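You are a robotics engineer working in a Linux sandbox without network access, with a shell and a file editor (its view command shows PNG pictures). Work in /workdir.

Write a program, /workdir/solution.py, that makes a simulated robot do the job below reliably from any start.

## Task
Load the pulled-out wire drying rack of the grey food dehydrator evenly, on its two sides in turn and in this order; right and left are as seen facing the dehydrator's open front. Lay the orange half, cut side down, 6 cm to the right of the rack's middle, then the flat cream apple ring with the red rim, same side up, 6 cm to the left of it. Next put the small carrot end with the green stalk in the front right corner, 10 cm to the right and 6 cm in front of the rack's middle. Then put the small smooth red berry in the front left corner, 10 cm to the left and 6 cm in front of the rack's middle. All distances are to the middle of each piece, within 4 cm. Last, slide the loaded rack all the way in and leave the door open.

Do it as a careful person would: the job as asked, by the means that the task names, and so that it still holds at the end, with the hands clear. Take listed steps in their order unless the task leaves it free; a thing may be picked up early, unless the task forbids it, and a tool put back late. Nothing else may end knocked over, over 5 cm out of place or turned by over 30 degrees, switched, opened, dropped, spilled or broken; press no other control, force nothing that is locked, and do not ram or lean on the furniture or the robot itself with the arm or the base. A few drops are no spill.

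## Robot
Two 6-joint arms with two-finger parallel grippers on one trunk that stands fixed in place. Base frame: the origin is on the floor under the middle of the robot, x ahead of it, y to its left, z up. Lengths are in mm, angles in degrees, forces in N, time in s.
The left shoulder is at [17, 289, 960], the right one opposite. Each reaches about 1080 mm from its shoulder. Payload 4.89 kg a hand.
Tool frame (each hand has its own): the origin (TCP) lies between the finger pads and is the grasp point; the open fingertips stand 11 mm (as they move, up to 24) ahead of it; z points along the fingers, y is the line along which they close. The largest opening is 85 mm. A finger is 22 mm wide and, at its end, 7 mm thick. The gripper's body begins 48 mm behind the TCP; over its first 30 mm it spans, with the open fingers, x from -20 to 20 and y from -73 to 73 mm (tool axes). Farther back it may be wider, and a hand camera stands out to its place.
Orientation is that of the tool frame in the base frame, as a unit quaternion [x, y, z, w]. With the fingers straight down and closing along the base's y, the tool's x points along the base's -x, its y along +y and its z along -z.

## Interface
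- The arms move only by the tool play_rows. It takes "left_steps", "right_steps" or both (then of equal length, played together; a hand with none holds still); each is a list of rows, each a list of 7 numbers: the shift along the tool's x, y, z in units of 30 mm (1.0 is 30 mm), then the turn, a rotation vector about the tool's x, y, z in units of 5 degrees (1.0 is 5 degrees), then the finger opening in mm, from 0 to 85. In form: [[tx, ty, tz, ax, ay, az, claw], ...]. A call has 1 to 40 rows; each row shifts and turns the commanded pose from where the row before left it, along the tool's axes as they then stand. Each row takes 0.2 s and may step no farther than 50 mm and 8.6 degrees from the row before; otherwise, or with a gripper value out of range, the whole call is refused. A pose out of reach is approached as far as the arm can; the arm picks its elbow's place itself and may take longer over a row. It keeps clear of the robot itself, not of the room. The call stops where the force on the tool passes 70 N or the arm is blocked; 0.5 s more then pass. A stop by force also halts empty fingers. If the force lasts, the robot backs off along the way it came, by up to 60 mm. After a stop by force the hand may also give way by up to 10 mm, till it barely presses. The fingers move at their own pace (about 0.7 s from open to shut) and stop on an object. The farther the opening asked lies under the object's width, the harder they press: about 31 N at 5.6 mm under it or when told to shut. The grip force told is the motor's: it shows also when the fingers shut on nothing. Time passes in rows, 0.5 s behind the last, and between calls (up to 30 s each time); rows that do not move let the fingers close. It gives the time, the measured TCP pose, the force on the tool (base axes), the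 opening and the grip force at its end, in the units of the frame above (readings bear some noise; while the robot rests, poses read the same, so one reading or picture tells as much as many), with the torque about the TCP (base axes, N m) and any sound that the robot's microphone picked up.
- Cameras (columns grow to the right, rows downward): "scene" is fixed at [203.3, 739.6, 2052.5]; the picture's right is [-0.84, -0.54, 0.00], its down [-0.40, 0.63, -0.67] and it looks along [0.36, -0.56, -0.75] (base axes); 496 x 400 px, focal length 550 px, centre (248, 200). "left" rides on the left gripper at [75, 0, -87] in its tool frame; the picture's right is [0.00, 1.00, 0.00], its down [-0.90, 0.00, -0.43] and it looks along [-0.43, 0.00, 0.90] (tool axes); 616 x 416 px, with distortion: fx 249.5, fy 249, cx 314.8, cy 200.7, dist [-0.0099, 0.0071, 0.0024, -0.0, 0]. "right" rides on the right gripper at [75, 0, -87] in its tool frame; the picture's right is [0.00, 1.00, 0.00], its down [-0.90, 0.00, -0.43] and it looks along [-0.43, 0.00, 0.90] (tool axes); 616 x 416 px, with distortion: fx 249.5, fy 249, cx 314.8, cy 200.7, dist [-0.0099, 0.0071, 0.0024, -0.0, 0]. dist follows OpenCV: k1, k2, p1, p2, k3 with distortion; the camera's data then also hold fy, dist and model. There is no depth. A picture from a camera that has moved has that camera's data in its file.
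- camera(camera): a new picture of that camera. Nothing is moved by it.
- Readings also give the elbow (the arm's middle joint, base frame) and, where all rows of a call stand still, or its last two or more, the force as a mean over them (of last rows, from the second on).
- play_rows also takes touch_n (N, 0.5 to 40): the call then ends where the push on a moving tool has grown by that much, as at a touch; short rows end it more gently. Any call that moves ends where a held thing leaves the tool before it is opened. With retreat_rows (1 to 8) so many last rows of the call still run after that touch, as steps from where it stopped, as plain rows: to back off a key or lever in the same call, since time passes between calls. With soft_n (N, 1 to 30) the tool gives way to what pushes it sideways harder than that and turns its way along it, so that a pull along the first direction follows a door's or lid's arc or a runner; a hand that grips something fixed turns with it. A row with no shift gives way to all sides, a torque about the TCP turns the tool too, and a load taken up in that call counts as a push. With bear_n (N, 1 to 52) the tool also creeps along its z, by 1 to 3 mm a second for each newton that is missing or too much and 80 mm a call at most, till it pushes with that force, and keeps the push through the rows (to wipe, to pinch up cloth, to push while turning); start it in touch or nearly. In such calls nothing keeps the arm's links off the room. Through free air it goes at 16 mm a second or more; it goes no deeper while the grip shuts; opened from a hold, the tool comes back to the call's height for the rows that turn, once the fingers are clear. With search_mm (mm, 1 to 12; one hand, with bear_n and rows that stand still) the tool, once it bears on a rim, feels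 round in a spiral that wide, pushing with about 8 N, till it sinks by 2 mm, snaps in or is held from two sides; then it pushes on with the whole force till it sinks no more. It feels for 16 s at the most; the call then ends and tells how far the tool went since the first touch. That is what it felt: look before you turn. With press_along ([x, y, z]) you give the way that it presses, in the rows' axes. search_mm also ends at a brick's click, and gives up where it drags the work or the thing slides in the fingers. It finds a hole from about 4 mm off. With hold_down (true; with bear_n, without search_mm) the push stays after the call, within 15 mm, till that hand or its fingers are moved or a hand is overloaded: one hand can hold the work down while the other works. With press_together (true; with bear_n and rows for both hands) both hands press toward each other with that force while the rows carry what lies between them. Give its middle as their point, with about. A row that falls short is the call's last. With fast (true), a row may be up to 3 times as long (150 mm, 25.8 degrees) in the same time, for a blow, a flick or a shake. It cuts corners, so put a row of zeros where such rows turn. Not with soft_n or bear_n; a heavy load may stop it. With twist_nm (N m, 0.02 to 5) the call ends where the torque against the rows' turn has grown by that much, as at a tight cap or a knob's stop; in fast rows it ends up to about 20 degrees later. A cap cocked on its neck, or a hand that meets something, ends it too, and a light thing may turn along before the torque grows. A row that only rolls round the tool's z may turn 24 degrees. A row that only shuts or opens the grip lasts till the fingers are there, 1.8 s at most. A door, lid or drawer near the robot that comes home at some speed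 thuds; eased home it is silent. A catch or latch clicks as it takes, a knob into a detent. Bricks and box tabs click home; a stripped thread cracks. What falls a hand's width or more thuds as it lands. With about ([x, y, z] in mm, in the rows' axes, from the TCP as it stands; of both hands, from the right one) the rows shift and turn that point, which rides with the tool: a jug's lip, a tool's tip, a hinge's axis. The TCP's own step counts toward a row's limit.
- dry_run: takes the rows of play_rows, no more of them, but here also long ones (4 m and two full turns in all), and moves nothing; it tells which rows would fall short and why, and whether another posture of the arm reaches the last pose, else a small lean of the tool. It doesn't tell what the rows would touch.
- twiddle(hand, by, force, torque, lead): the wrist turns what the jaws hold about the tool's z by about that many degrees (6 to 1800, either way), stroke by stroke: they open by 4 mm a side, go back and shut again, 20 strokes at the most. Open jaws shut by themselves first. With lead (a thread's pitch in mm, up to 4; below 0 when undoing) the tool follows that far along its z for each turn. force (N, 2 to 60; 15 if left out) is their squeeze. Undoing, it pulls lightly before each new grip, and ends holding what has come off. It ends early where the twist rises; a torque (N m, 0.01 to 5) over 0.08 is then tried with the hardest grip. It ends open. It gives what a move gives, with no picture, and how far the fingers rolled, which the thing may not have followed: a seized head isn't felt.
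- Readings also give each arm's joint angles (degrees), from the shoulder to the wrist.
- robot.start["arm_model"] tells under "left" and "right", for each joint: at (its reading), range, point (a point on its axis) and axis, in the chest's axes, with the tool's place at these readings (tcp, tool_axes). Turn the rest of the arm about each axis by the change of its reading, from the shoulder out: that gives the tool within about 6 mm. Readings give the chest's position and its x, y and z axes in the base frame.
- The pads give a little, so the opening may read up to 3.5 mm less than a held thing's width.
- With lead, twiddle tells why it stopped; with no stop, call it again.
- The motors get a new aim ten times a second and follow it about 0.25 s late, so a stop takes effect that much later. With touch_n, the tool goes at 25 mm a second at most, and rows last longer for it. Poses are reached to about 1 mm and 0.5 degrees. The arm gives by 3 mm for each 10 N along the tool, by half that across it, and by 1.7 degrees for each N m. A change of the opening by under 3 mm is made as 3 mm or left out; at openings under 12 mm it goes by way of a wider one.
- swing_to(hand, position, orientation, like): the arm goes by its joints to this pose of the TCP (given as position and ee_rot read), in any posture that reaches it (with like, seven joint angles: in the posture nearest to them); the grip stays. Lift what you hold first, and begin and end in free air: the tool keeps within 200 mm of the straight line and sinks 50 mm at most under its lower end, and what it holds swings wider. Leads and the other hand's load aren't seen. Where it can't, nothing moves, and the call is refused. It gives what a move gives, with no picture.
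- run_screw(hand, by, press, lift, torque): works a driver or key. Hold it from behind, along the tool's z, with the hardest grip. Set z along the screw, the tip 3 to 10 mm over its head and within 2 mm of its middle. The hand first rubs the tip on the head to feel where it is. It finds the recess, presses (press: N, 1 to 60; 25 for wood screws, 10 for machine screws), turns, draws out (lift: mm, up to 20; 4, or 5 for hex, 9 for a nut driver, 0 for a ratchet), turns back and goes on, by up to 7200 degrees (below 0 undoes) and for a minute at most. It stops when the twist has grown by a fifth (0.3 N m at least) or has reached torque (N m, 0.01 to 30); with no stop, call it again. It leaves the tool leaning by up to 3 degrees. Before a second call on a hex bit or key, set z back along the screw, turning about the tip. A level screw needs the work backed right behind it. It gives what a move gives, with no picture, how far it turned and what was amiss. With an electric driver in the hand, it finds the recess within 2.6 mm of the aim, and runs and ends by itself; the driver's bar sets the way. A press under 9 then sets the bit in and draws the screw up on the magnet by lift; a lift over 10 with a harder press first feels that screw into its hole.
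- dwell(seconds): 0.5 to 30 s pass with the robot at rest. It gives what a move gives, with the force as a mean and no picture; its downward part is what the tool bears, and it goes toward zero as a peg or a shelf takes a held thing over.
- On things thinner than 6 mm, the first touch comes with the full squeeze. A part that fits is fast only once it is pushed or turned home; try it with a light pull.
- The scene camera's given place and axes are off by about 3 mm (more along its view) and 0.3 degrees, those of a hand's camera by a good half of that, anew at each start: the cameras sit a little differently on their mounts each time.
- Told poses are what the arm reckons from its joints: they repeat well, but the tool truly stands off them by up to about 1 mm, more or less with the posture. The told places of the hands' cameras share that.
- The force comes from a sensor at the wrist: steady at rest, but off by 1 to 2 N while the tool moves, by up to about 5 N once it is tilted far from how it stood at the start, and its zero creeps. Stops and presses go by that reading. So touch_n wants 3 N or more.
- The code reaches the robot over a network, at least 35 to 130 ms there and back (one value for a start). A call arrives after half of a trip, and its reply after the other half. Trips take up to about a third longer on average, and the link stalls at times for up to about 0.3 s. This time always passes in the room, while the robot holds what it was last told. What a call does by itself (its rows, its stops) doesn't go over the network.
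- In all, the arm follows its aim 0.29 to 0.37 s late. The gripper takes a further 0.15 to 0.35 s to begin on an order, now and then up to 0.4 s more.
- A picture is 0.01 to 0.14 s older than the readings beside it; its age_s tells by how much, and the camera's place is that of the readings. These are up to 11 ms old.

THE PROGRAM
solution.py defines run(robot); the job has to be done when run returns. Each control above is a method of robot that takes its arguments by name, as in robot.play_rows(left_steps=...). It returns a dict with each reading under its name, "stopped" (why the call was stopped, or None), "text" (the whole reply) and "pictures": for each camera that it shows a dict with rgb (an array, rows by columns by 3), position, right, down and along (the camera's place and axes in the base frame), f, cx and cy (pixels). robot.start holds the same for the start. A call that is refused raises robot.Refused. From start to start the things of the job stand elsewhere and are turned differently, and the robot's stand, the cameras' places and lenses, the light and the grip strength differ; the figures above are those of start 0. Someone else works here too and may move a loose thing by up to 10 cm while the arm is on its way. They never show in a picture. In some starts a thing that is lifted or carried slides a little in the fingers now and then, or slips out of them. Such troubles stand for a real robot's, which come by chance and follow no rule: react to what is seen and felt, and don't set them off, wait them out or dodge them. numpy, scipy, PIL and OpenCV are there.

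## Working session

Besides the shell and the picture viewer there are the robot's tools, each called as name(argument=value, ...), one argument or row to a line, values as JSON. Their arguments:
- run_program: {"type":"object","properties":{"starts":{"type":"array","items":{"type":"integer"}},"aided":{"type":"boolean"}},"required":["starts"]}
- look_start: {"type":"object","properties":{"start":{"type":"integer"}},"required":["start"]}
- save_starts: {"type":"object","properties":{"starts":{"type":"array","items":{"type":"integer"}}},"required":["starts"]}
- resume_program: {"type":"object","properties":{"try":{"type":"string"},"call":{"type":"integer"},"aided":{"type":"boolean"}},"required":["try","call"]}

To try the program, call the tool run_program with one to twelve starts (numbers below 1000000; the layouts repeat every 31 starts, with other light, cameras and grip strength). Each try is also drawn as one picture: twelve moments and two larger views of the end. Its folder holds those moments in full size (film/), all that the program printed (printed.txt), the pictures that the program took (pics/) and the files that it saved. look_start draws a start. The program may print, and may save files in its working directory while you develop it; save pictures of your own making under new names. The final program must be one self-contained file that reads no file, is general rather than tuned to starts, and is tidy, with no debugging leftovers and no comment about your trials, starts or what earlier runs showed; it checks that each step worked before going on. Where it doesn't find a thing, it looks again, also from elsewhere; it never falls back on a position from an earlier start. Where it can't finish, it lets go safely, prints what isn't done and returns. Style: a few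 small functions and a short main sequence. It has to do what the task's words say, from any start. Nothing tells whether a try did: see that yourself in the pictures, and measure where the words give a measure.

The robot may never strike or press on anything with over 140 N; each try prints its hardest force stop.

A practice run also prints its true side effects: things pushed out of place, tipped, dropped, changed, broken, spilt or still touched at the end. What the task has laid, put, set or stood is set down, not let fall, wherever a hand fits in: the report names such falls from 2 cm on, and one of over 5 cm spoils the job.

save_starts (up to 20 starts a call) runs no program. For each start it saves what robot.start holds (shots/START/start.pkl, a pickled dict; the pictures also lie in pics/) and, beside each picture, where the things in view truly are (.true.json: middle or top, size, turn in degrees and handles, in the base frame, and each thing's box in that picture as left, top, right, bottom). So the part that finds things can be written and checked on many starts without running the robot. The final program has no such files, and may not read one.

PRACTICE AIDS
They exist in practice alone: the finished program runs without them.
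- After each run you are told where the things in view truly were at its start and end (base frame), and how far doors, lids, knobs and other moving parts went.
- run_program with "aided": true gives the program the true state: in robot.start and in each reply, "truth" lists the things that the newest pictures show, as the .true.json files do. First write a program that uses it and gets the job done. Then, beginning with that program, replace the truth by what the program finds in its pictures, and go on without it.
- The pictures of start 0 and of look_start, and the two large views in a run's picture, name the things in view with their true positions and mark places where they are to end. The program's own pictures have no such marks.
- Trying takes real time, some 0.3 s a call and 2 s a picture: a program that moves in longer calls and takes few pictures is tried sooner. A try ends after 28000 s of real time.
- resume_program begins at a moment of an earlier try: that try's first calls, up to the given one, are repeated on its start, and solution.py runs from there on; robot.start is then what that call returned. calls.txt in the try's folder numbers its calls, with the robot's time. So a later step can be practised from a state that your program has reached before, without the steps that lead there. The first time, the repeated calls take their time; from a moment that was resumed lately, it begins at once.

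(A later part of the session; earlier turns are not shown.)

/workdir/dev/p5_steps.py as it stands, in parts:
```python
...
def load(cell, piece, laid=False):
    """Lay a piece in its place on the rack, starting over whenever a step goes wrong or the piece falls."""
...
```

run_program(
  starts=[0,9,21,5],
  aided=true,
)

```text
start 0: the program ran to its end; ended at 813 s after 516 calls; force stops 0; side effects: berry broken; picture: runs/042_start0/film.png
truly, at the start (base frame, mm): orange half middle [886.0, -250.0, 932.0], turned -90.0 degrees; dehydrator middle rack top [750.0, 10.0, 1026.0], turned -90.0 degrees; apple ring middle [742.0, 317.0, 917.0], turned -166.0 degrees; carrot end middle [768.0, -296.0, 924.0], turned -19.0 degrees; frozen strawberry middle [658.0, 323.0, 927.0], turned 92.0 degrees; dehydrator middle tray middle [768.0, 10.0, 1024.0], slid to 170.0 (shut 0.0, open 170.0); dehydrator door middle [652.0, 233.0, 1041.0], turned to 115.0 degrees (shut 0.0, open 115.0); dehydrator dial middle [792.0, -100.0, 1196.0], turned to 0.0 degrees (shut 0.0, open 180.0)
truly, at the end (base frame, mm): orange half middle [886.0, -250.0, 932.0], turned -90.0 degrees; dehydrator middle rack top [750.0, 10.0, 1026.0], turned -90.0 degrees; apple ring middle [762.0, 235.0, 917.0], turned -166.0 degrees; carrot end middle [768.0, -296.0, 924.0], turned -19.0 degrees; frozen strawberry middle [655.0, 324.0, 927.0], turned 93.0 degrees; dehydrator middle tray middle [768.0, 10.0, 1024.0], slid to 170.0 (shut 0.0, open 170.0); dehydrator door middle [652.0, 233.0, 1041.0], turned to 115.0 degrees (shut 0.0, open 115.0); egg cooker button middle [837.0, 618.0, 940.0], slid to -0.0 (shut 0.0, open 3.0); gadget cabinet top drawer middle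 [823.0, 530.0, 785.0], slid to 0.0 (shut 0.0, open 400.0); egg cooker lid middle [932.0, 610.0, 1027.0], turned to -0.0 degrees (shut 0.0, open 100.0); lid middle [1086.0, 310.0, 1033.0], turned -90.0 degrees; wide-mouth jar middle [1086.0, 310.0, 975.0], turned -90.0 degrees; egg cooker middle [951.0, 610.0, 952.0], turned -90.0 degrees; dehydrator top tray middle [938.0, 10.0, 1094.0], slid to 0.0 (shut 0.0, open 170.0); dehydrator bottom tray middle [938.0, 10.0, 954.0], slid to 0.0 (shut 0.0, open 170.0); food dehydrator middle [956.0, 10.0, 1071.0], turned -90.0 degrees
truly, parts that move: dehydrator middle tray slides from 0 (shut) to 170 (open) mm: 170 at the start, 170 to 170 on the way, 170 at the end; dehydrator door turns from 0 (shut) to 115 (open) degrees: 115 at the start, 115 to 115 on the way, 115 at the end; dehydrator dial turns from 0 (shut) to 180 (open) degrees: 0 at the start, 0 to 0 on the way, 0 at the end; egg cooker lid turns from 0 (shut) to 100 (open) degrees: -0 at the start, -0 to -0 on the way, -0 at the end; egg cooker button slides from 0 (shut) to 3 (open) mm: -0 at the start, -0 to -0 on the way, -0 at the end; gadget cabinet top drawer slides from 0 (shut) to 400 (open) mm: 0 at the start, 0 to 0 on the way, 0 at the end; dehydrator top tray slides from 0 (shut) to 170 (open) mm: 0 at the start, 0 to 0 on the way, 0 at the end; dehydrator bottom tray slides from 0 (shut) to 170 (open) mm: 0 at the start, 0 to 0 on the way, 0 at the end

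start 9: the program ran to its end; ended at 536 s after 347 calls; force stops 0; side effects: berry broken; picture: runs/042_start9/film.png
truly, at the start (base frame, mm): orange half middle [815.0, -152.0, 932.0], turned -172.0 degrees; dehydrator middle rack top [850.0, 10.0, 1026.0], turned -90.0 degrees; apple ring middle [828.0, 381.0, 917.0], turned -176.0 degrees; carrot end middle [856.0, -294.0, 924.0], turned 63.0 degrees; frozen strawberry middle [745.0, 333.0, 927.0], turned 24.0 degrees; dehydrator middle tray middle [868.0, 10.0, 1024.0], slid to 170.0 (shut 0.0, open 170.0); dehydrator dial middle [892.0, -100.0, 1196.0], turned to 0.0 degrees (shut 0.0, open 180.0)
truly, at the end (base frame, mm): orange half middle [815.0, -152.0, 932.0], turned -172.0 degrees; dehydrator middle rack top [850.0, 10.0, 1026.0], turned -90.0 degrees; apple ring middle [787.0, 464.0, 917.0], turned -176.0 degrees; carrot end middle [856.0, -294.0, 924.0], turned 63.0 degrees; frozen strawberry middle [745.0, 332.0, 927.0], turned 23.0 degrees; dehydrator middle tray middle [868.0, 10.0, 1024.0], slid to 170.0 (shut 0.0, open 170.0); dehydrator door middle [752.0, 233.0, 1041.0], turned to 115.0 degrees (shut 0.0, open 115.0); gadget cabinet top drawer middle [923.0, 530.0, 785.0], slid to 0.0 (shut 0.0, open 400.0); egg cooker lid middle [1033.0, 610.0, 1027.0], turned to -0.0 degrees (shut 0.0, open 100.0); egg cooker middle [1051.0, 610.0, 952.0], turned -90.0 degrees; lid middle [1178.0, 310.0, 1033.0], turned -90.0 degrees; wide-mouth jar middle [1178.0, 310.0, 975.0], turned -90.0 degrees; dehydrator top tray middle [1038.0, 10.0, 1094.0], slid to 0.0 (shut 0.0, open 170.0); dehydrator bottom tray middle [1038.0, 10.0, 954.0], slid to 0.0 (shut 0.0, open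 170.0)
truly, parts that move: dehydrator middle tray slides from 0 (shut) to 170 (open) mm: 170 at the start, 170 to 170 on the way, 170 at the end; dehydrator dial turns from 0 (shut) to 180 (open) degrees: 0 at the start, 0 to 0 on the way, 0 at the end; dehydrator door turns from 0 (shut) to 115 (open) degrees: 115 at the start, 115 to 115 on the way, 115 at the end; egg cooker lid turns from 0 (shut) to 100 (open) degrees: -0 at the start, -0 to -0 on the way, -0 at the end; egg cooker button slides from 0 (shut) to 3 (open) mm: -0 at the start, -0 to -0 on the way, -0 at the end; gadget cabinet top drawer slides from 0 (shut) to 400 (open) mm: 0 at the start, 0 to 0 on the way, 0 at the end; dehydrator bottom tray slides from 0 (shut) to 170 (open) mm: 0 at the start, 0 to 0 on the way, 0 at the end; gadget cabinet upper middle drawer slides from 0 (shut) to 400 (open) mm: 0 at the start, 0 to 0 on the way, 0 at the end

start 21: the program ran to its end; ended at 654 s after 434 calls; force stops 0; side effects: apple ring broken; berry broken; picture: runs/042_start21/film.png
truly, at the start (base frame, mm): orange half middle [200.0, -722.0, 932.0], turned 138.0 degrees; dehydrator middle rack top [502.0, -559.0, 1026.0], turned -135.0 degrees; apple ring middle [715.0, -234.0, 917.0], turned 36.0 degrees; carrot end middle [282.0, -757.0, 924.0], turned -154.0 degrees; frozen strawberry middle [827.0, -225.0, 927.0], turned 105.0 degrees; dehydrator middle tray middle [515.0, -571.0, 1024.0], slid to 170.0 (shut 0.0, open 170.0); dehydrator dial middle [454.0, -666.0, 1196.0], turned to 0.0 degrees (shut 0.0, open 180.0); upper pantry left door middle [115.0, -1043.0, 1597.0], turned to 0.0 degrees (shut 0.0, open 92.0); dehydrator door middle [591.0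, -332.0, 1041.0], turned to 115.0 degrees (shut 0.0, open 115.0)
truly, at the end (base frame, mm): orange half middle [200.0, -722.0, 932.0], turned 138.0 degrees; dehydrator middle rack top [502.0, -559.0, 1026.0], turned -135.0 degrees; apple ring middle [719.0, -246.0, 917.0], turned 34.0 degrees; carrot end middle [282.0, -757.0, 924.0], turned -154.0 degrees; frozen strawberry middle [828.0, -227.0, 927.0], turned 106.0 degrees; dehydrator middle tray middle [515.0, -571.0, 1024.0], slid to 170.0 (shut 0.0, open 170.0); dehydrator door middle [591.0, -332.0, 1041.0], turned to 115.0 degrees (shut 0.0, open 115.0); egg cooker button middle [994.0, -190.0, 940.0], slid to -0.0 (shut 0.0, open 3.0); gadget cabinet top drawer middle [921.0, -242.0, 785.0], slid to 0.0 (shut 0.0, open 400.0); egg cooker lid middle [1055.0, -263.0, 1027.0], turned to -0.0 degrees (shut 0.0, open 100.0); upper pantry left door middle [115.0, -1043.0, 1597.0], turned to 0.0 degrees (shut 0.0, open 92.0); egg cooker middle [1068.0, -276.0, 952.0], turned -135.0 degrees; dehydrator dial middle [454.0, -666.0, 1196.0], turned to 0.0 degrees (shut 0.0, open 180.0); wide-mouth jar middle [869.0, -545.0, 975.0], turned -135.0 degrees; lid middle [869.0, -545.0, 1033.0], turned -135.0 degrees
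truly, parts that move: dehydrator middle tray slides from 0 (shut) to 170 (open) mm: 170 at the start, 170 to 170 on the way, 170 at the end; dehydrator dial turns from 0 (shut) to 180 (open) degrees: 0 at the start, 0 to 0 on the way, 0 at the end; upper pantry left door turns from 0 (shut) to 92 (open) degrees: 0 at the start, 0 to 0 on the way, 0 at the end; dehydrator door turns from 0 (shut) to 115 (open) degrees: 115 at the start, 115 to 115 on the way, 115 at the end; dehydrator top tray slides from 0 (shut) to 170 (open) mm: 0 at the start, 0 to 0 on the way, 0 at the end; egg cooker button slides from 0 (shut) to 3 (open) mm: -0 at the start, -0 to -0 on the way, -0 at the end; egg cooker lid turns from 0 (shut) to 100 (open) degrees: -0 at the start, -0 to -0 on the way, -0 at the end; gadget cabinet top drawer slides from 0 (shut) to 400 (open) mm: 0 at the start, 0 to 0 on the way, 0 at the end

start 5: the program ran to its end; ended at 561 s after 368 calls; force stops 0; side effects: berry broken; picture: runs/042_start5/film.png
truly, at the start (base frame, mm): orange half middle [1021.0, -200.0, 932.0], turned -90.0 degrees; dehydrator middle rack top [800.0, 60.0, 1026.0], turned -90.0 degrees; apple ring middle [971.0, 440.0, 917.0], turned -90.0 degrees; carrot end middle [760.0, -286.0, 924.0], turned -127.0 degrees; frozen strawberry middle [676.0, 560.0, 927.0], turned -110.0 degrees; dehydrator middle tray middle [818.0, 60.0, 1024.0], slid to 170.0 (shut 0.0, open 170.0); dehydrator door middle [702.0, 283.0, 1041.0], turned to 115.0 degrees (shut 0.0, open 115.0)
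truly, at the end (base frame, mm): orange half middle [1021.0, -200.0, 932.0], turned -90.0 degrees; dehydrator middle rack top [800.0, 60.0, 1026.0], turned -90.0 degrees; apple ring middle [975.0, 440.0, 917.0], turned -92.0 degrees; carrot end middle [760.0, -286.0, 924.0], turned -127.0 degrees; frozen strawberry middle [675.0, 561.0, 927.0], turned -110.0 degrees; dehydrator middle tray middle [818.0, 60.0, 1024.0], slid to 170.0 (shut 0.0, open 170.0); egg cooker lid middle [983.0, 660.0, 1027.0], turned to -0.0 degrees (shut 0.0, open 100.0); egg cooker middle [1001.0, 660.0, 952.0], turned -90.0 degrees; gadget cabinet top drawer middle [873.0, 580.0, 785.0], slid to 0.0 (shut 0.0, open 400.0); dehydrator door middle [702.0, 283.0, 1041.0], turned to 115.0 degrees (shut 0.0, open 115.0); egg cooker cord middle [1204.0, 546.0, 960.0]; wide-mouth jar middle [1221.0, 360.0, 975.0], turned -90.0 degrees; egg cooker plug middle [1275.0, 480.0, 1080.0], turned -90.0 degrees; dehydrator top tray middle [988.0, 60.0, 1094.0], slid to 0.0 (shut 0.0, open 170.0); dehydrator bottom tray middle [988.0, 60.0, 954.0], slid to 0.0 (shut 0.0, open 170.0); food dehydrator middle [1006.0, 60.0, 1071.0], turned -90.0 degrees
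truly, parts that move: dehydrator middle tray slides from 0 (shut) to 170 (open) mm: 170 at the start, 170 to 170 on the way, 170 at the end; dehydrator door turns from 0 (shut) to 115 (open) degrees: 115 at the start, 115 to 115 on the way, 115 at the end; dehydrator dial turns from 0 (shut) to 180 (open) degrees: 0 at the start, 0 to 0 on the way, 0 at the end; egg cooker lid turns from 0 (shut) to 100 (open) degrees: -0 at the start, -0 to -0 on the way, -0 at the end; egg cooker button slides from 0 (shut) to 3 (open) mm: -0 at the start, -0 to -0 on the way, -0 at the end; gadget cabinet top drawer slides from 0 (shut) to 400 (open) mm: 0 at the start, 0 to 0 on the way, 0 at the end; gadget cabinet upper middle drawer slides from 0 (shut) to 400 (open) mm: 0 at the start, 0 to 0 on the way, 0 at the end; dehydrator top tray slides from 0 (shut) to 170 (open) mm: 0 at the start, 0 to 0 on the way, 0 at the end
```

```bash
cd /workdir/runs; python - <<'EOF'
import json,glob,collections
tab=collections.defaultdict(lambda:[0,0])
for f in sorted(glob.glob('042_*/cycles.json')):
    d=json.load(open(f))
    for p in ('berry','apple ring'):
        s=[c for c in d if c['piece']==p]
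        if not s: continue
        print(f[:11],p,'tilt',s[0]['tilt'],'n',len(s))
        print('   ',' '.join(f"[w{c['w']} u{c['u']} {'L' if c['stroke']>7 else 's'} {c['a'][0]}/{c['a'][1]}{'!' if c['a'][2] else ''} {c['b'][0]}/{c['b'][1]}]" if c['ev'] else f"{c['u']}{'L' if c['stroke']>7 else 's'}:{c['b'][1]}" for c in s)[:900])
        for c in s:
            k=(p,c['u'],'L' if c['stroke']>7 else 's'); tab[k][0]+=c['a'][2]; tab[k][1]+=1
for k in sorted(tab): print(k,tab[k])
EOF
```

```text
042_start0/ berry tilt -25.0 n 36
    0.5s:0.5 0.5s:0.9 [w27.7 u2.5 L 25.5/0.1! 26.0/0.2] 2.5L:5.7 [w25.2 u1.0 s 24.9/1.5! 24.9/1.2] 1.6s:3.9 0.5L:0.9 1.0s:1.9 2.5L:3.5 0.5s:0.8 [w24.9 u2.5 L 24.4/4.1! 24.4/3.4] 2.5L:5.6 1.6s:2.8 [w25.2 u0.5 L 25.2/0.1 25.2/0.2] [w25.2 u2.5 s 24.9/5.9! 24.4/4.2] [w25.2 u1.6 s 24.1/5.0! 24.4/1.3] 1.6L:3.1 1.0s:1.9 2.5L:5.3 2.5L:3.5 [w24.4 u1.6 L 31.1/0.7! 24.1/0.5] 2.5L:5.1 2.5L:3.9 [w24.1 u1.0 L 26.9/0.2! 23.5/1.3] 0.5s:0.6 [w24.1 u1.6 s 23.5/3.3! 23.5/2.2] 2.5s:5.8 [w23.5 u2.5 s 30.5/0.0! 21.3/0.0] 2.5s:6.7 2.5L:7.9 [w22.7 u0.5 L 30.5/0.9! 22.7/2.3] 1.0L:1.5 2.5s:4.0 [w23.2 u1.6 s 23.2/6.1! 31.1/0.7] [w22.7 u1.0 L 30.5/0.2! 22.4/2.2] 1.6L:3.8
042_start0/ apple ring tilt 15.0 n 7
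    0.5s:0.5 [w61.9 u2.5 L 59.6/0.2 59.6/0.2] [w58.0 u1.0 L 57.7/0.0 57.7/0.1] [w54.9 u2.5 L 52.9/0.7 52.9/0.2] 1.6s:0.3 [w54.0 u0.5 s 54.3/0.7 54.3/0.1] [w50.4 u1.0 s 50.1/0.0 50.1/0.1]
042_start21 berry tilt 40.0 n 36
    1.0L:1.5 0.5s:1.0 1.0L:2.1 1.6L:2.9 2.5s:5.2 1.6L:3.1 [w28.4 u2.5 L 30.8/2.4! 25.9/0.1] 1.0s:2.7 0.5L:1.7 2.5L:3.7 2.5s:3.8 [w24.8 u1.0 L 24.8/1.4 24.8/0.2] 2.5s:6.2 2.5L:5.3 0.5s:2.1 [w24.8 u1.6 s 25.9/0.0! 23.6/0.0] 1.0L:1.9 [w22.9 u0.5 s 22.9/0.0 22.9/0.1] [w22.3 u1.6 L 29.2/0.0! 20.9/1.0] 0.5s:0.6 0.5L:0.6 [w21.2 u0.5 L 21.2/1.0 21.2/0.1] 1.6L:2.9 0.5L:0.4 0.5s:0.3 1.6L:3.0 [w20.9 u0.5 L 21.2/0.8 21.2/0.2] 0.5s:1.5 1.0L:2.5 2.5s:4.7 0.5L:1.3 0.5s:0.5 1.0s:2.1 2.5L:4.6 2.5s:4.7 [w20.9 u1.6 L 19.6/0.1! 20.0/0.7]
042_start21 apple ring tilt 55.0 n 36
    [w66.1 u0.5 L 66.1/0.0 66.1/0.0] 1.0s:1.8 0.5s:1.4 2.5L:3.1 1.6L:2.2 1.0s:1.3 2.5s:3.5 2.5s:4.0 1.6s:2.5 1.6s:4.0 [w65.2 u2.5 L 61.6/5.7! 64.1/0.0] [w63.2 u1.6 L 61.9/0.1! 62.5/0.1] 1.0s:1.4 1.6s:2.9 1.0s:1.8 2.5L:3.9 2.5L:4.0 1.6s:2.5 [w61.9 u2.5 L 59.9/0.1! 60.5/0.5] 1.0s:2.1 2.5L:3.9 2.5L:4.5 0.5L:1.6 1.6s:2.7 0.5L:1.2 0.5L:0.8 2.5s:4.3 2.5L:3.5 [w59.9 u0.5 L 59.9/0.0 59.9/0.0] 0.5s:0.6 [w59.6 u1.6 L 58.0/4.0! 58.0/3.5] 1.0L:2.8 1.6L:3.7 0.5s:0.5 0.5L:1.4 2.5s:3.8
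042_start5/ berry tilt 10.0 n 26
    1.0s:2.1 [w28.8 u1.0 L 28.4/0.0! 28.4/0.0] 1.6L:2.9 1.6s:3.6 2.5s:6.8 2.5L:4.4 2.5s:4.2 1.0L:1.7 [w25.6 u1.0 L 28.4/0.0! 24.4/0.0] 1.0s:1.7 1.6L:2.5 1.6L:2.8 1.0s:1.2 2.5s:4.1 0.5s:0.6 1.0s:1.8 0.5L:0.8 [w23.6 u1.6 s 31.6/0.0! 22.4/0.1] 0.5L:0.4 1.0s:2.2 2.5L:5.1 0.5L:0.7 0.5s:0.6 2.5s:5.1 2.5s:3.9 [w22.0 u1.6 L 20.4/0.0! 20.8/0.8]
042_start5/ apple ring tilt 25.0 n 36
    1.0s:0.8 1.0s:1.6 1.6s:2.3 [w64.8 u1.6 L 64.0/1.2! 64.0/1.7] 0.5s:1.5 1.6s:4.0 1.6s:3.0 0.5s:0.4 1.0L:1.3 2.5L:3.9 0.5L:0.5 1.0L:1.6 1.6L:2.1 2.5s:4.6 2.5L:5.1 0.5s:0.5 [w64.4 u1.0 s 67.2/2.0! 64.0/1.5] 0.5L:0.6 2.5L:2.7 1.0L:1.6 2.5s:3.3 0.5L:1.0 2.5s:3.7 2.5s:3.8 [w64.4 u1.0 L 64.4/0.4! 67.6/0.0] 2.5s:3.3 0.5s:0.6 [w64.4 u0.5 s 64.4/0.4 64.4/0.2] 0.5s:0.7 0.5L:1.3 1.6s:2.7 [w64.0 u1.0 s 65.6/0.1! 63.6/1.7] 2.5s:2.9 1.0s:1.0 [w64.8 u0.5 L 64.8/0.1 64.8/0.2] 2.5s:2.9
042_start9/ berry tilt 20.0 n 26
    2.5L:3.3 1.0L:0.7 2.5s:3.4 2.5L:3.0 1.0L:0.8 1.0L:1.1 [w28.9 u1.0 L 28.9/0.2 28.9/0.1] [w28.5 u1.6 s 32.0/1.7! 28.1/2.1] 0.5s:0.3 0.5L:1.3 2.5L:3.3 1.6L:2.5 1.6L:2.7 [w28.5 u2.5 s 25.7/0.0! 26.5/0.1] 1.6L:2.3 [w25.4 u1.6 s 23.0/4.2! 23.8/0.2] 1.0L:0.9 [w23.8 u1.6 s 22.2/6.3 22.2/6.0] [w23.8 u0.5 L 23.8/0.6 23.8/0.1] 0.5L:6.0 0.5L:1.4 2.5L:6.3 [w23.0 u1.6 L 29.2/1.6! 22.2/1.3] 0.5L:1.8 0.5L:1.6 [w22.2 u2.5 L 20.3/2.0! 20.3/2.2]
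042_start9/ apple ring tilt 15.0 n 2
    [w60.1 u1.6 s 57.3/0.3 57.3/0.1] [w55.4 u2.5 L 53.0/0.6 53.0/0.1]
('apple ring', 0.5, 'L') [0, 11]
('apple ring', 0.5, 's') [0, 11]
('apple ring', 1.0, 'L') [1, 6]
('apple ring', 1.0, 's') [2, 11]
('apple ring', 1.6, 'L') [3, 6]
('apple ring', 1.6, 's') [0, 11]
('apple ring', 2.5, 'L') [2, 14]
('apple ring', 2.5, 's') [0, 11]
('berry', 0.5, 'L') [1, 18]
('berry', 0.5, 's') [0, 14]
('berry', 1.0, 'L') [4, 16]
('berry', 1.0, 's') [1, 10]
('berry', 1.6, 'L') [5, 17]
('berry', 1.6, 's') [7, 11]
('berry', 2.5, 'L') [4, 21]
('berry', 2.5, 's') [3, 17]
```

```bash
cd /workdir/runs; grep -n -A22 "^def take" 025_start11/solution.py; grep -n -A8 "def set_grip" 025_start11/solution.py; grep "take" 025_start17/log.txt | tail -14 | sed -e 's/\[[^]]*\] F/F/' | cut -c1-120; cd ../dev; python - <<'EOF'
import pickle,glob
for d in ('042_start0','042_start9'):
    for f in sorted(glob.glob(f'../runs/{d}/p*.pkl')):
        q=pickle.load(open(f,'rb'))
        t=[(t['centre'],t['yaw']) for t in q['truth'] or [] if t['name']=='apple ring']
        print(d,f[-8:],q['tag'],q['reading']['t'],t,q['reading']['left_position'],q['reading']['left_ee_rot'])
EOF
```

```text
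435:def take(cell, piece):
436-    """Grip a piece no harder than it stands, and raise it."""
437-    pose, side = reach_for(cell, piece), cell.busy
438-    foot = cell.places.pop(piece)
439-    for opening in piece.closings:
440-        if cell.grip[side] - opening < 3:           # the fingers make small steps only from a wider opening
441-            cell.set_grip(side, opening + 3.5)
442-        cell.set_grip(side, opening)
443-        if cell.grip_force(side) >= piece.squeeze:
444-            break
445-    else:
446-        raise Trouble(f"the fingers missed the {piece.name}")
447-    rim = foot + 12 * UP + (radius(piece) - 12) * yaw_matrix(range(0, 360, 60))[:, :, 0]
448-    cell.load = [(*middle, 12) for middle in (rim - pose[:3]) @ tool_axes(pose)]
449-    move(cell, [shifted(pose, 25 * UP)], 12)
450-
451-
452-def put(cell, piece, spot):
453-    """Carry the held piece to a spot, lower it till it rests there, let go and look at it."""
454-    side = cell.busy
455-    _, pose, _ = cheapest(put_options(cell, side, piece, angle_grid([cell.pose(side)[5]], range(-180, 180, 10)), spot))
456-    pose = cell.unwound(side, pose[None])[0]
457-    travel(cell, side, shifted(pose, 28 * UP))
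240:    def set_grip(self, side, opening):
241-        self.grip[side] = float(opening)
242-        self.reading = self.robot.play_rows(**{side + "_steps": [[0] * 6 + [self.grip[side]]] * 4})
243-
244-    def grip_force(self, side):
245-        """The grip force once the fingers have settled."""
246-        self.reading = self.robot.dwell(seconds=0.5)
247-        return self.reading[side + "_gripper_force"]
248-
 217.3 cpu   8 grip load/take l F [-0.3, 0.5, 0.0] grip 29.0 29.2 0.0 
 218.8 cpu   8 set_ load/take l F [0.0, 0.6, 0.2] grip 32.0 32.6 0.1 
 220.4 cpu   8 set_ load/take l F [0.0, 0.5, 0.1] grip 28.5 28.9 0.5 
 221.6 cpu   8 grip load/take l F [-0.1, 0.3, 0.0] grip 28.5 28.9 0.4 
 223.1 cpu   8 set_ load/take l F [0.0, 0.5, 0.4] grip 31.5 31.4 0.0 
 224.7 cpu   8 set_ load/take l F [-0.2, 0.6, 0.3] grip 28.0 28.9 0.7 
 225.8 cpu   8 grip load/take l F [0.0, 0.5, -0.1] grip 28.0 28.9 0.5 
 227.4 cpu   8 set_ load/take l F [-0.1, 0.5, 0.2] grip 31.0 31.4 0.1 
 229.2 cpu   8 set_ load/take l F [0.0, 0.4, 0.2] grip 27.5 28.5 0.9 
 230.3 cpu   8 grip load/take l F [-0.1, 0.4, 0.2] grip 27.5 28.5 1.1 
 231.9 cpu   8 set_ load/take l F [-0.1, 0.7, 0.2] grip 30.5 31.1 0.0 
 233.5 cpu   8 set_ load/take l F [0.1, 0.5, 0.1] grip 27.0 28.5 2.3 
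 234.6 cpu   8 grip load/take l F [0.0, 0.8, 0.1] grip 27.0 28.5 2.9 
 236.0 cpu   8 play take/move l F [0.3, 0.3, -0.4] grip 27.0 28.5 1.9 
042_start0 p001.pkl find_dehydrator/run/<module>/_run_code 0.0 [([742.0, 317.0, 917.0], -166.0)] [449.0, 152.9, 1231.6] [0.0, 1.0, 0.0, 0.0]
042_start0 p002.pkl find_dehydrator/run/<module>/_run_code 0.0 [([742.0, 317.0, 917.0], -166.0)] [449.0, 152.9, 1231.6] [0.0, 1.0, 0.0, 0.0]
042_start0 p003.pkl find_dehydrator/run/<module>/_run_code 0.0 [([742.0, 317.0, 917.0], -166.0)] [449.0, 152.9, 1231.6] [0.0, 1.0, 0.0, 0.0]
042_start0 p004.pkl find_dehydrator/run/<module>/_run_code 10.8 [([742.0, 317.0, 917.0], -166.0)] [541.2, 6.5, 1337.7] [-0.001, 0.985, 0.001, 0.17]
042_start0 p005.pkl look/search/run/<module> 15.0 [([742.0, 317.0, 917.0], -166.0)] [627.1, 441.8, 1258.1] [0.001, 0.996, -0.002, 0.09]
042_start0 p006.pkl look/reach_for/run/<module> 20.7 [([742.0, 317.0, 917.0], -166.0)] [695.2, 334.6, 1038.5] [-0.13, 0.968, -0.027, -0.215]
042_start0 p007.pkl look/reach_for/run/<module> 24.2 [([742.0, 317.0, 917.0], -166.0)] [672.5, 329.3, 989.0] [-0.131, 0.968, -0.028, -0.214]
042_start0 p008.pkl look/reach_for/run/<module> 413.5 [([742.0, 317.0, 917.0], -166.0)] [729.1, 336.9, 1035.2] [0.456, 0.88, -0.058, 0.118]
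042_start0 p009.pkl look/reach_for/run/<module> 417.1 [([742.0, 317.0, 917.0], -166.0)] [737.5, 323.7, 980.8] [0.455, 0.881, -0.06, 0.113]
042_start9 p001.pkl find_dehydrator/run/<module>/_run_code 0.0 [([828.0, 381.0, 917.0], -176.0)] [356.7, 152.0, 1292.6] [0.001, 1.0, 0.001, 0.0]
042_start9 p002.pkl find_dehydrator/run/<module>/_run_code 0.0 [([828.0, 381.0, 917.0], -176.0)] [356.7, 152.0, 1292.6] [0.001, 1.0, 0.001, 0.0]
042_start9 p003.pkl find_dehydrator/run/<module>/_run_code 0.0 [([828.0, 381.0, 917.0], -176.0)] [356.7, 152.0, 1292.6] [0.001, 1.0, 0.001, 0.0]
042_start9 p004.pkl find_dehydrator/run/<module>/_run_code 11.3 [([828.0, 381.0, 917.0], -176.0)] [649.1, 59.4, 1338.4] [0.123, 0.977, -0.022, 0.17]
042_start9 p005.pkl look/search/run/<module> 15.2 [([828.0, 381.0, 917.0], -176.0)] [728.8, 440.3, 1258.1] [0.0, 0.996, -0.001, 0.089]
042_start9 p006.pkl look/reach_for/run/<module> 22.9 [([828.0, 381.0, 917.0], -176.0)] [754.3, 362.8, 1042.3] [0.805, 0.567, -0.141, 0.1]
042_start9 p007.pkl look/reach_for/run/<module> 26.2 [([828.0, 381.0, 917.0], -176.0)] [749.8, 346.3, 989.2] [0.805, 0.568, -0.141, 0.1]
042_start9 p008.pkl look/reach_for/run/<module> 302.1 [([828.0, 381.0, 917.0], -176.0)] [809.1, 385.1, 1035.4] [0.126, 0.983, -0.019, 0.131]
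042_start9 p009.pkl look/reach_for/run/<module> 305.4 [([828.0, 381.0, 917.0], -176.0)] [821.4, 382.1, 982.1] [0.127, 0.984, -0.016, 0.127]
```

```bash
cd /workdir/dev; python - <<'EOF'
import pickle,glob,numpy as np,os
names=('orange half','apple ring','carrot end','frozen strawberry')
for d in sorted(glob.glob('../runs/0[123]*_start*')):
    last={}; prev=None
    for f in sorted(glob.glob(d+'/p*.pkl')):
        try: q=pickle.load(open(f,'rb'))
        except Exception: continue
        if not isinstance(q,dict) or 'tag' not in q: continue
        for t in q.get('truth') or []:
            if t['name'] in names:
                c=np.array(t['centre'])
                if t['name'] in last:
                    c0,y0,tag0,t0=last[t['name']]
                    if np.linalg.norm(c-c0)>25 and abs(c[2]-c0[2])<5 and abs(t['yaw']-y0)<1.5:
                        print(os.path.basename(d),t['name'],c0,'->',c,'between',t0,tag0[:28],'and',q['reading']['t'],q['tag'][:28])
                last[t['name']]=(c,t['yaw'],q['tag'],q['reading']['t'])
EOF
grep -v "grip holds\|set_\|grip load" ../runs/027_start1/log.txt | sed -e 's/cpu *[0-9]* //' | cut -c1-130 | sed -n 22,75p
```

```text
019_start1 orange half [ 739. -101. 1044.] -> [ 909. -101. 1044.] between 237.0 look/check_rack/run/run and 264.4 look/slide_in/run/run
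019_start1 apple ring [ 739.   20. 1029.] -> [ 909.   20. 1029.] between 237.0 look/check_rack/run/run and 264.4 look/slide_in/run/run
019_start1 carrot end [ 691. -140. 1036.] -> [ 861. -140. 1036.] between 237.0 look/check_rack/run/run and 264.4 look/slide_in/run/run
019_start1 frozen strawberry [ 690.   60. 1039.] -> [ 860.   60. 1039.] between 237.0 look/check_rack/run/run and 264.4 look/slide_in/run/run
019_start18 orange half [ 789.    0. 1044.] -> [ 959.    0. 1044.] between 427.5 look/check_rack/run/run and 456.3 look/slide_in/run/run
019_start18 apple ring [ 801.  120. 1029.] -> [ 971.  120. 1029.] between 427.5 look/check_rack/run/run and 456.3 look/slide_in/run/run
019_start18 carrot end [ 740.  -41. 1036.] -> [ 910.  -41. 1036.] between 427.5 look/check_rack/run/run and 456.3 look/slide_in/run/run
019_start18 frozen strawberry [ 741.  159. 1039.] -> [ 911.  159. 1039.] between 427.5 look/check_rack/run/run and 456.3 look/slide_in/run/run
019_start21 orange half [ 452. -593. 1044.] -> [ 572. -713. 1044.] between 258.2 look/check_rack/run/run and 286.4 look/slide_in/run/run
019_start21 apple ring [ 538. -509. 1029.] -> [ 658. -629. 1029.] between 258.2 look/check_rack/run/run and 286.4 look/slide_in/run/run
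019_start21 carrot end [ 389. -587. 1036.] -> [ 509. -707. 1036.] between 258.2 look/check_rack/run/run and 286.4 look/slide_in/run/run
019_start21 frozen strawberry [ 530. -446. 1039.] -> [ 650. -566. 1039.] between 258.2 look/check_rack/run/run and 286.4 look/slide_in/run/run
019_start7 orange half [ 907. -300.  932.] -> [ 866. -313.  932.] between 15.8 look/reach_for/take/load and 40.1 look/search/load/run
019_start7 orange half [ 689. -101. 1044.] -> [ 859. -101. 1044.] between 256.0 look/check_rack/run/run and 283.3 look/slide_in/run/run
019_start7 apple ring [ 699.   20. 1029.] -> [ 869.   20. 1029.] between 256.0 look/check_rack/run/run and 283.3 look/slide_in/run/run
019_start7 carrot end [ 640. -140. 1036.] -> [ 810. -140. 1036.] between 256.0 look/check_rack/run/run and 283.3 look/slide_in/run/run
019_start7 frozen strawberry [ 639.   59. 1039.] -> [ 809.   59. 1039.] between 256.0 look/check_rack/run/run and 283.3 look/slide_in/run/run
025_start11 orange half [7.900e+02 1.000e+00 1.044e+03] -> [9.600e+02 1.000e+00 1.044e+03] between 239.4 look/check_rack/run/run and 267.6 look/slide_in/run/run
025_start11 apple ring [ 788.  119. 1029.] -> [ 958.  119. 1029.] between 239.4 look/check_rack/run/run and 267.6 look/slide_in/run/run
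025_start11 carrot end [ 740.  -39. 1036.] -> [ 910.  -39. 1036.] between 239.4 look/check_rack/run/run and 267.6 look/slide_in/run/run
025_start11 frozen strawberry [ 740.  161. 1039.] -> [ 910.  161. 1039.] between 239.4 look/check_rack/run/run and 267.6 look/slide_in/run/run
025_start12 apple ring [1004.  490.  917.] -> [943. 472. 917.] between 92.0 look/reach_for/take/load and 95.4 look/reach_for/take/load
025_start12 orange half [ 839.   50. 1044.] -> [1009.   50. 1044.] between 275.0 look/check_rack/run/run and 303.4 look/slide_in/run/run
025_start12 apple ring [ 838.  170. 1029.] -> [1008.  170. 1029.] between 275.0 look/check_rack/run/run and 303.4 look/slide_in/run/run
025_start12 carrot end [ 791.   10. 1036.] -> [ 961.   10. 1036.] between 275.0 look/check_rack/run/run and 303.4 look/slide_in/run/run
025_start12 frozen strawberry [ 790.  210. 1039.] -> [ 960.  210. 1039.] between 275.0 look/check_rack/run/run and 303.4 look/slide_in/run/run
025_start17 orange half [ 688.    0. 1044.] -> [ 858.    0. 1044.] between 257.7 look/check_rack/run/run and 285.7 look/slide_in/run/run
025_start17 apple ring [ 700.  121. 1029.] -> [ 870.  121. 1029.] between 257.7 look/check_rack/run/run and 285.7 look/slide_in/run/run
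025_start17 carrot end [ 640.  -42. 1036.] -> [ 810.  -42. 1036.] between 257.7 look/check_rack/run/run and 285.7 look/slide_in/run/run
025_start17 frozen strawberry [ 640.  161. 1039.] -> [ 810.  161. 1039.] between 257.7 look/check_rack/run/run and 285.7 look/slide_in/run/run
025_start21 orange half [ 452. -593. 1044.] -> [ 572. -713. 1044.] between 230.7 look/check_rack/run/run and 258.5 look/slide_in/run/run
025_start21 apple ring [ 537. -509. 1029.] -> [ 657. -629. 1029.] between 230.7 look/check_rack/run/run and 258.5 look/slide_in/run/run
025_start21 carrot end [ 389. -587. 1036.] -> [ 509. -707. 1036.] between 230.7 look/check_rack/run/run and 258.5 look/slide_in/run/run
025_start21 frozen strawberry [ 530. -445. 1039.] -> [ 650. -566. 1039.] between 230.7 look/check_rack/run/run and 258.5 look/slide_in/run/run
025_start29 orange half [ 688.  100. 1044.] -> [ 858.  100. 1044.] between 306.4 look/check_rack/run/run and 335.2 look/slide_in/run/run
025_start29 apple ring [ 687.  220. 1029.] -> [ 857.  220. 1029.] between 306.4 look/check_rack/run/run and 335.2 look/slide_in/run/run
025_start29 carrot end [ 640.   60. 1036.] -> [ 810.   60. 1036.] between 306.4 look/check_rack/run/run and 335.2 look/slide_in/run/run
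025_start29 frozen strawberry [ 639.  258. 1039.] -> [ 809.  258. 1039.] between 306.4 look/check_rack/run/run and 335.2 look/slide_in/run/run
027_start1 apple ring [ 739.   20. 1029.] -> [ 825.  -13. 1029.] between 163.4 look/reach_for/take/load and 226.5 look/put/load/run
027_start18 orange half [7.880e+02 1.000e+00 1.044e+03] -> [ 958.    0. 1044.] between 255.4 look/check_rack/run/run and 284.1 look/slide_in/run/run
027_start18 apple ring [ 801.  121. 1029.] -> [ 971.  121. 1029.] between 255.4 look/check_rack/run/run and 284.1 look/slide_in/run/run
027_start18 carrot end [ 740.  -40. 1036.] -> [ 910.  -40. 1036.] between 255.4 look/check_rack/run/run and 284.1 look/slide_in/run/run
027_start18 frozen strawberry [ 740.  171. 1038.] -> [ 910.  171. 1038.] between 255.4 look/check_rack/run/run and 284.1 look/slide_in/run/run
027_start2 orange half [ 688. -199. 1044.] -> [ 858. -199. 1044.] between 235.4 look/check_rack/run/run and 263.1 look/slide_in/run/run
027_start2 apple ring [ 689.  -80. 1029.] -> [ 859.  -80. 1029.] between 235.4 look/check_rack/run/run and 263.1 look/slide_in/run/run
027_start2 carrot end [ 639. -241. 1036.] -> [ 809. -241. 1036.] between 235.4 look/check_rack/run/run and 263.1 look/slide_in/run/run
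027_start2 frozen strawberry [ 639.  -41. 1039.] -> [ 809.  -41. 1039.] between 235.4 look/check_rack/run/run and 263.1 look/slide_in/run/run
027_start21 orange half [ 451. -592. 1044.] -> [ 571. -712. 1044.] between 328.5 look/check_rack/run/run and 356.6 look/slide_in/run/run
027_start21 apple ring [ 536. -509. 1029.] -> [ 656. -629. 1029.] between 328.5 look/check_rack/run/run and 356.6 look/slide_in/run/run
027_start21 carrot end [ 388. -587. 1036.] -> [ 509. -707. 1036.] between 328.5 look/check_rack/run/run and 356.6 look/slide_in/run/run
027_start21 frozen strawberry [ 530. -445. 1039.] -> [ 650. -565. 1039.] between 328.5 look/check_rack/run/run and 356.6 look/slide_in/run/run
027_start29 orange half [ 903. -100.  932.] -> [ 871. -168.  932.] between 27.2 look/reach_for/take/load and 30.5 look/reach_for/take/load
027_start29 orange half [ 688.  100. 1044.] -> [ 859.  100. 1044.] between 265.5 look/check_rack/run/run and 294.3 look/slide_in/run/run
027_start29 apple ring [ 688.  220. 1029.] -> [ 858.  220. 1029.] between 265.5 look/check_rack/run/run and 294.3 look/slide_in/run/run
027_start29 carrot end [ 640.   60. 1036.] -> [ 810.   60. 1036.] between 265.5 look/check_rack/run/run and 294.3 look/slide_in/run/run
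027_start29 frozen strawberry [ 642.  267. 1038.] -> [ 812.  267. 1038.] between 265.5 look/check_rack/run/run and 294.3 look/slide_in/run/run
027_start3 orange half [ 738. -150. 1044.] -> [ 908. -150. 1044.] between 229.1 look/check_rack/run/run and 257.3 look/slide_in/run/run
027_start3 apple ring [ 737.  -31. 1029.] -> [ 907.  -31. 1029.] between 229.1 look/check_rack/run/run and 257.3 look/slide_in/run/run
027_start3 carrot end [ 690. -190. 1036.] -> [ 860. -190. 1036.] between 229.1 look/check_rack/run/run and 257.3 look/slide_in/run/run
027_start3 frozen strawberry [ 690.   10. 1039.] -> [ 860.   10. 1039.] between 229.1 look/check_rack/run/run and 257.3 look/slide_in/run/run
027_start4 orange half [ 689. -101. 1044.] -> [ 859. -101. 1044.] between 228.2 look/check_rack/run/run and 255.8 look/slide_in/run/run
027_start4 apple ring [ 701.   20. 1029.] -> [ 871.   20. 1029.] between 228.2 look/check_rack/run/run and 255.8 look/slide_in/run/run
027_start4 carrot end [ 640. -140. 1036.] -> [ 810. -140. 1036.] between 228.2 look/check_rack/run/run and 255.8 look/slide_in/run/run
027_start4 frozen strawberry [ 640.   60. 1039.] -> [ 810.   60. 1039.] between 228.2 look/check_rack/run/run and 255.8 look/slide_in/run/run
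027_start7 orange half [ 689. -100. 1044.] -> [ 859. -100. 1044.] between 228.9 look/check_rack/run/run and 256.9 look/slide_in/run/run
027_start7 apple ring [ 689.   20. 1029.] -> [ 859.   20. 1029.] between 228.9 look/check_rack/run/run and 256.9 look/slide_in/run/run
027_start7 carrot end [ 640. -140. 1036.] -> [ 810. -140. 1036.] between 228.9 look/check_rack/run/run and 256.9 look/slide_in/run/run
027_start7 frozen strawberry [ 641.   60. 1039.] -> [ 811.   60. 1039.] between 228.9 look/check_rack/run/run and 256.9 look/slide_in/run/run
  19.3 play reach_fo/move r [ 142.2 -259.9  948.    24.9   -0.2   29.7] F [2.3, -0.6, -1.7] grip 85.0 85.3 0.1 
  21.0 play reach_fo/move r [ 142.8 -260.5  934.2   24.9   -0.3   30.2] F [2.4, -0.8, -0.9] grip 85.0 85.3 0.1 
  23.4 play take/reach_ r [ 142.1 -260.5  929.    25.     0.    29.9] F [2.2, 0.1, 0.0] grip 85.0 85.3 0.0 stopped in row 10 (righ
  24.3 play reach_fo/move r [ 142.  -260.4  934.    24.9    0.    29.9] F [1.7, -0.6, -0.8] grip 85.0 85.3 0.0 
  38.2 play put/travel r [ -13.4  -61.2 1074.7    0.3    0.4   29.7] F [1.8, -1.3, -2.3] grip 64.3 65.9 5.3 
  39.7 play load/put r [ -12.3  -60.3 1055.2   -0.1   -0.1   30. ] F [1.4, -0.5, -2.0] grip 64.3 65.9 5.3 
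  41.6 play load/put r [ -12.5  -60.7 1050.2   -0.1    0.    30. ] F [1.7, -0.7, -0.9] grip 64.3 66.4 4.7 stopped in row 7 (right 
  48.2 play put/move r [ -57.8  -59.5 1137.5   -0.1    0.    30. ] F [1.6, -0.8, -1.7] grip 85.0 84.8 0.0 
       picture 5 right look/put/load/run
          true orange half [ -11.  -60. 1044.] tilt 0
          true apple ring [-94. 361. 917.] tilt 0
          true carrot end [ -16. -357.  924.] tilt 0
          true berry [ 47. 582. 927.] tilt 8
  54.2 play use_arm/travel r [-389.1 -642.8 1283.   -41.1   -0.1    0.1] F [0.7, -0.1, 0.0] grip 85.0 84.8 0.1 
  59.1 play reach_fo/travel l [-110.2  373.5 1034.7  -39.9   -0.    14.8] F [0.2, 0.8, 0.9] grip 85.0 85.3 0.1 
       picture 6 left look/reach_for/take/load
          true orange half [ -11.  -60. 1044.] tilt 0
          true apple ring [-94. 361. 917.] tilt 0
          true carrot end [ -16. -357.  924.] tilt 0
          true berry [ 47. 582. 927.] tilt 8
  62.2 play reach_fo/move l [-99.  365.2 982.4 -40.3   0.   15. ] F [-0.1, 0.2, 0.7] grip 85.0 85.3 0.0 
       picture 7 left look/reach_for/take/load
          true orange half [ -11.  -60. 1044.] tilt 0
          true apple ring [-94. 361. 917.] tilt 0
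          true carrot end [ -16. -357.  924.] tilt 0
          true berry [ 47. 582. 927.] tilt 8
  64.5 play reach_fo/move l [-92.4 359.5 947.6 -39.9   0.   14.9] F [-0.2, 0.5, 0.4] grip 85.0 85.3 0.0 
  66.2 play reach_fo/move l [-91.8 358.6 934.3 -39.9  -0.   15.1] F [0.4, 0.1, 0.6] grip 85.0 85.3 0.1 
  68.7 play take/reach_ l [-91.8 358.9 928.2 -39.9   0.   14.9] F [0.3, 0.4, 1.6] grip 85.0 85.3 0.0 stopped in row 10 (left hand)
  69.8 play reach_fo/move l [-91.9 360.  934.7 -40.4  -0.2  15.4] F [-0.4, 0.3, 0.3] grip 85.0 85.3 0.0 
  86.7 play put/travel l [  -9.    58.5 1072.6  -29.8   -0.1   15.2] F [-0.1, 0.6, 0.7] grip 61.2 64.0 7.1 
  88.1 play load/put l [ -10.1   58.8 1056.   -29.8    0.3   15.6] F [0.1, 0.1, 0.9] grip 61.2 64.0 6.5 
  90.4 play load/put l [  -9.2   59.  1047.8  -29.8    0.1   15.6] F [0.0, 0.9, 1.2] grip 61.2 64.0 6.9 stopped in row 9 (left han
  97.0 play put/move l [ -31.2   70.3 1146.6  -30.4    0.1   15.6] F [0.4, 0.5, 0.5] grip 85.0 85.3 0.1 
       picture 8 left look/put/load/run
          true orange half [ -11.  -60. 1044.] tilt 0
          true apple ring [ -11.   60. 1029.] tilt 0
          true carrot end [ -16. -357.  924.] tilt 0
          true berry [ 47. 582. 927.] tilt 8
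 107.2 play use_arm/travel l [-332.9  635.4 1282.9   26.3    0.1    0.2] F [0.3, -0.3, 0.6] grip 85.0 85.3 0.1 
 113.8 play reach_fo/travel r [ -24.  -359.1 1044.4   15.1    0.1    5. ] F [0.4, -0.7, -0.8] grip 56.0 56.1 0.1 
       picture 9 right look/reach_for/take/load
          true orange half [ -11.  -60. 1044.] tilt 0
          true apple ring [ -11.   60. 1029.] tilt 0
          true carrot end [ -16. -357.  924.] tilt 0
          true berry [ 47. 582. 927.] tilt 8
 117.8 play reach_fo/move r [ -18.9 -357.9  989.6   15.1    0.1    5. ] F [0.9, -0.1, 0.2] grip 56.0 56.1 0.1 
       picture 10 right look/reach_for/take/load
          true orange half [ -11.  -60. 1044.] tilt 0
          true apple ring [ -11.   60. 1029.] tilt 0
          true carrot end [ -16. -357.  924.] tilt 0
          true berry [ 47. 582. 927.] tilt 8
 120.1 play reach_fo/move r [ -15.7 -356.4  954.    14.7   -0.3    5. ] F [1.1, -0.4, 0.1] grip 56.0 56.1 0.0 
 121.8 play reach_fo/move r [ -14.8 -356.9  941.2   15.2    0.1    5. ] F [0.9, -0.3, 0.0] grip 56.0 56.1 0.1 Traceback (most recent call last):
  File "<stdin>", line 16, in <module>
KeyError: 'reading'
```

```bash
cd /workdir/dev; awk '$1+0>160 && $1+0<260 || /picture|Trying|Stopped/' ../runs/027_start1/log.txt | grep -v "grip holds\|set_\|grip load" | sed -e 's/cpu *[0-9]* //' | cut -c1-150 | tail -32; for d in 025_start12 027_start29 019_start7; do echo $d; grep -B6 -m1 Trying ../runs/$d/log.txt | grep -v true | cut -c1-120; done
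```

```text
 163.4 play reach_fo/move l [ 34.  583.1 989.7  -5.   -0.   20.1] F [0.3, 0.5, 1.3] grip 56.0 56.5 0.1 
       picture 13 left look/reach_for/take/load
 165.8 play reach_fo/move l [ 45.6 582.5 956.6  -5.   -0.   20.1] F [0.2, 0.3, 1.0] grip 56.0 56.5 0.0 
 167.4 play reach_fo/move l [ 46.1 582.4 943.2  -5.   -0.   20.1] F [0.6, 0.8, 0.9] grip 56.0 56.5 0.0 
 170.0 play take/reach_ l [ 45.8 582.1 937.4  -5.   -0.   20.1] F [0.2, 0.3, 1.4] grip 56.0 56.5 0.0 stopped in row 10 (left hand): TOUCH
 171.1 play reach_fo/move l [ 46.  582.1 944.   -5.   -0.   20.1] F [0.3, 0.9, 0.5] grip 56.0 56.5 0.0 
 215.4 play put/travel l [ -61.2  100.7 1084.9  -20.2   -0.1   19.9] F [-0.2, 0.3, 0.9] grip 26.5 27.3 1.2 
 217.1 play load/put l [ -60.5  100.8 1065.1  -19.8   -0.1   19.8] F [0.0, 0.3, 0.8] grip 26.5 27.3 0.8 
 219.7 play load/put l [ -60.4  101.  1054.3  -19.8   -0.1   19.8] F [0.1, 0.3, 0.5] grip 26.5 27.3 1.1 stopped in row 10 (left hand): TOUCH
 226.5 play put/move l [ -89.9  110.9 1154.1  -20.2   -0.1   20. ] F [0.0, 0.2, 0.6] grip 56.0 56.1 0.0 
       picture 14 left look/put/load/run
 235.2 play use_arm/travel l [-332.4  637.7 1278.5   26.2   -0.4    0.1] F [0.3, -0.4, 0.5] grip 56.0 56.1 0.1 
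 241.1 play aim_came/travel r [-105.6    0.  1238.8    0.1   -0.2   10. ] F [0.3, -0.8, -1.1] grip 56.0 56.5 0.0 
       picture 15 right look/check_rack/run/run
Trying the apple ring again: no hand can get at the apple ring
 246.2 play load/withdr r [-105.6    0.3 1252.3    0.1   -0.2   10. ] F [1.3, -0.6, -1.4] grip 85.0 85.3 0.1 
Trying the apple ring again: no hand can get at the apple ring
 250.0 play load/withdr r [-105.8    0.2 1266.8    0.1   -0.2   10. ] F [0.3, -0.5, -1.0] grip 85.0 85.3 0.0 
Trying the apple ring again: no hand can get at the apple ring
 253.7 play load/withdr r [-105.8    0.3 1280.4    0.1   -0.2   10. ] F [1.0, -0.4, -1.0] grip 85.0 85.3 0.0 
Trying the apple ring again: no hand can get at the apple ring
 257.4 play load/withdr r [-105.8    0.1 1294.6    0.1   -0.2   10. ] F [0.3, -0.8, -1.3] grip 85.0 85.3 0.1 
Trying the apple ring again: no hand can get at the apple ring
Trying the apple ring again: no hand can get at the apple ring
Trying the apple ring again: no hand can get at the apple ring
Trying the apple ring again: no hand can get at the apple ring
Trying the apple ring again: no hand can get at the apple ring
Trying the apple ring again: no hand can get at the apple ring
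Trying the apple ring again: no hand can get at the apple ring
Trying the apple ring again: no hand can get at the apple ring
Trying the apple ring again: no hand can get at the apple ring
Trying the apple ring again: no hand can get at the apple ring
025_start12
  95.4 cpu   4 play reach_fo/move l [143.  381.1 980.7  -9.9   0.1  20. ] F [-0.6, 0.1, 1.5] grip 85.0 85.2 0.0 
       picture 7 left look/reach_for/take/load
Trying the apple ring again: the apple ring is not where it was
027_start29
  30.5 cpu   5 play reach_fo/move r [ 168.4 -256.7  968.1  175.3    0.   -55.3] F [-2.1, 0.6, -2.9] grip 85.0 85.1 0.0 
       picture 4 right look/reach_for/take/load
Trying the orange half again: the orange half is not where it was
019_start7
  23.4 cpu   1 play reach_fo/move r [ 205.2 -260.3  932.9   10.1   -0.1   35. ] F [-0.6, -0.3, -0.5] grip 85.0 85.2 0.1 
  25.8 cpu   1 set_ load/take r [ 205.1 -259.8  934.5   10.1   -0.    34.6] F [0.3, 0.7, 2.2] grip 60.5 65.7 15.6 
  28.0 cpu   1 set_ load/take r [ 204.9 -260.3  934.7   10.     0.    34.7] F [0.6, -0.2, 2.1] grip 57.0 64.8 20.6 
  29.1 cpu   1 grip load/take r [ 204.9 -260.3  934.7   10.     0.    34.7] F [0.6, 0.3, 2.1] grip 57.0 64.8 20.3 
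  30.3 cpu   1 play take/move r [ 204.8 -260.6  957.6   10.    -0.3   35.1] F [-0.2, -0.2, -1.5] grip 57.0 64.8 20.5 
  32.4 cpu   1 play put/travel r [ 112.  -281.3 1023.    10.8   -0.2   40.5] F [0.4, -1.4, -1.3] grip 57.0 57.7 0.1 stop
Trying the orange half again: the right arm did not get there: stopped in row 5 (right hand): the held thing left the to
```

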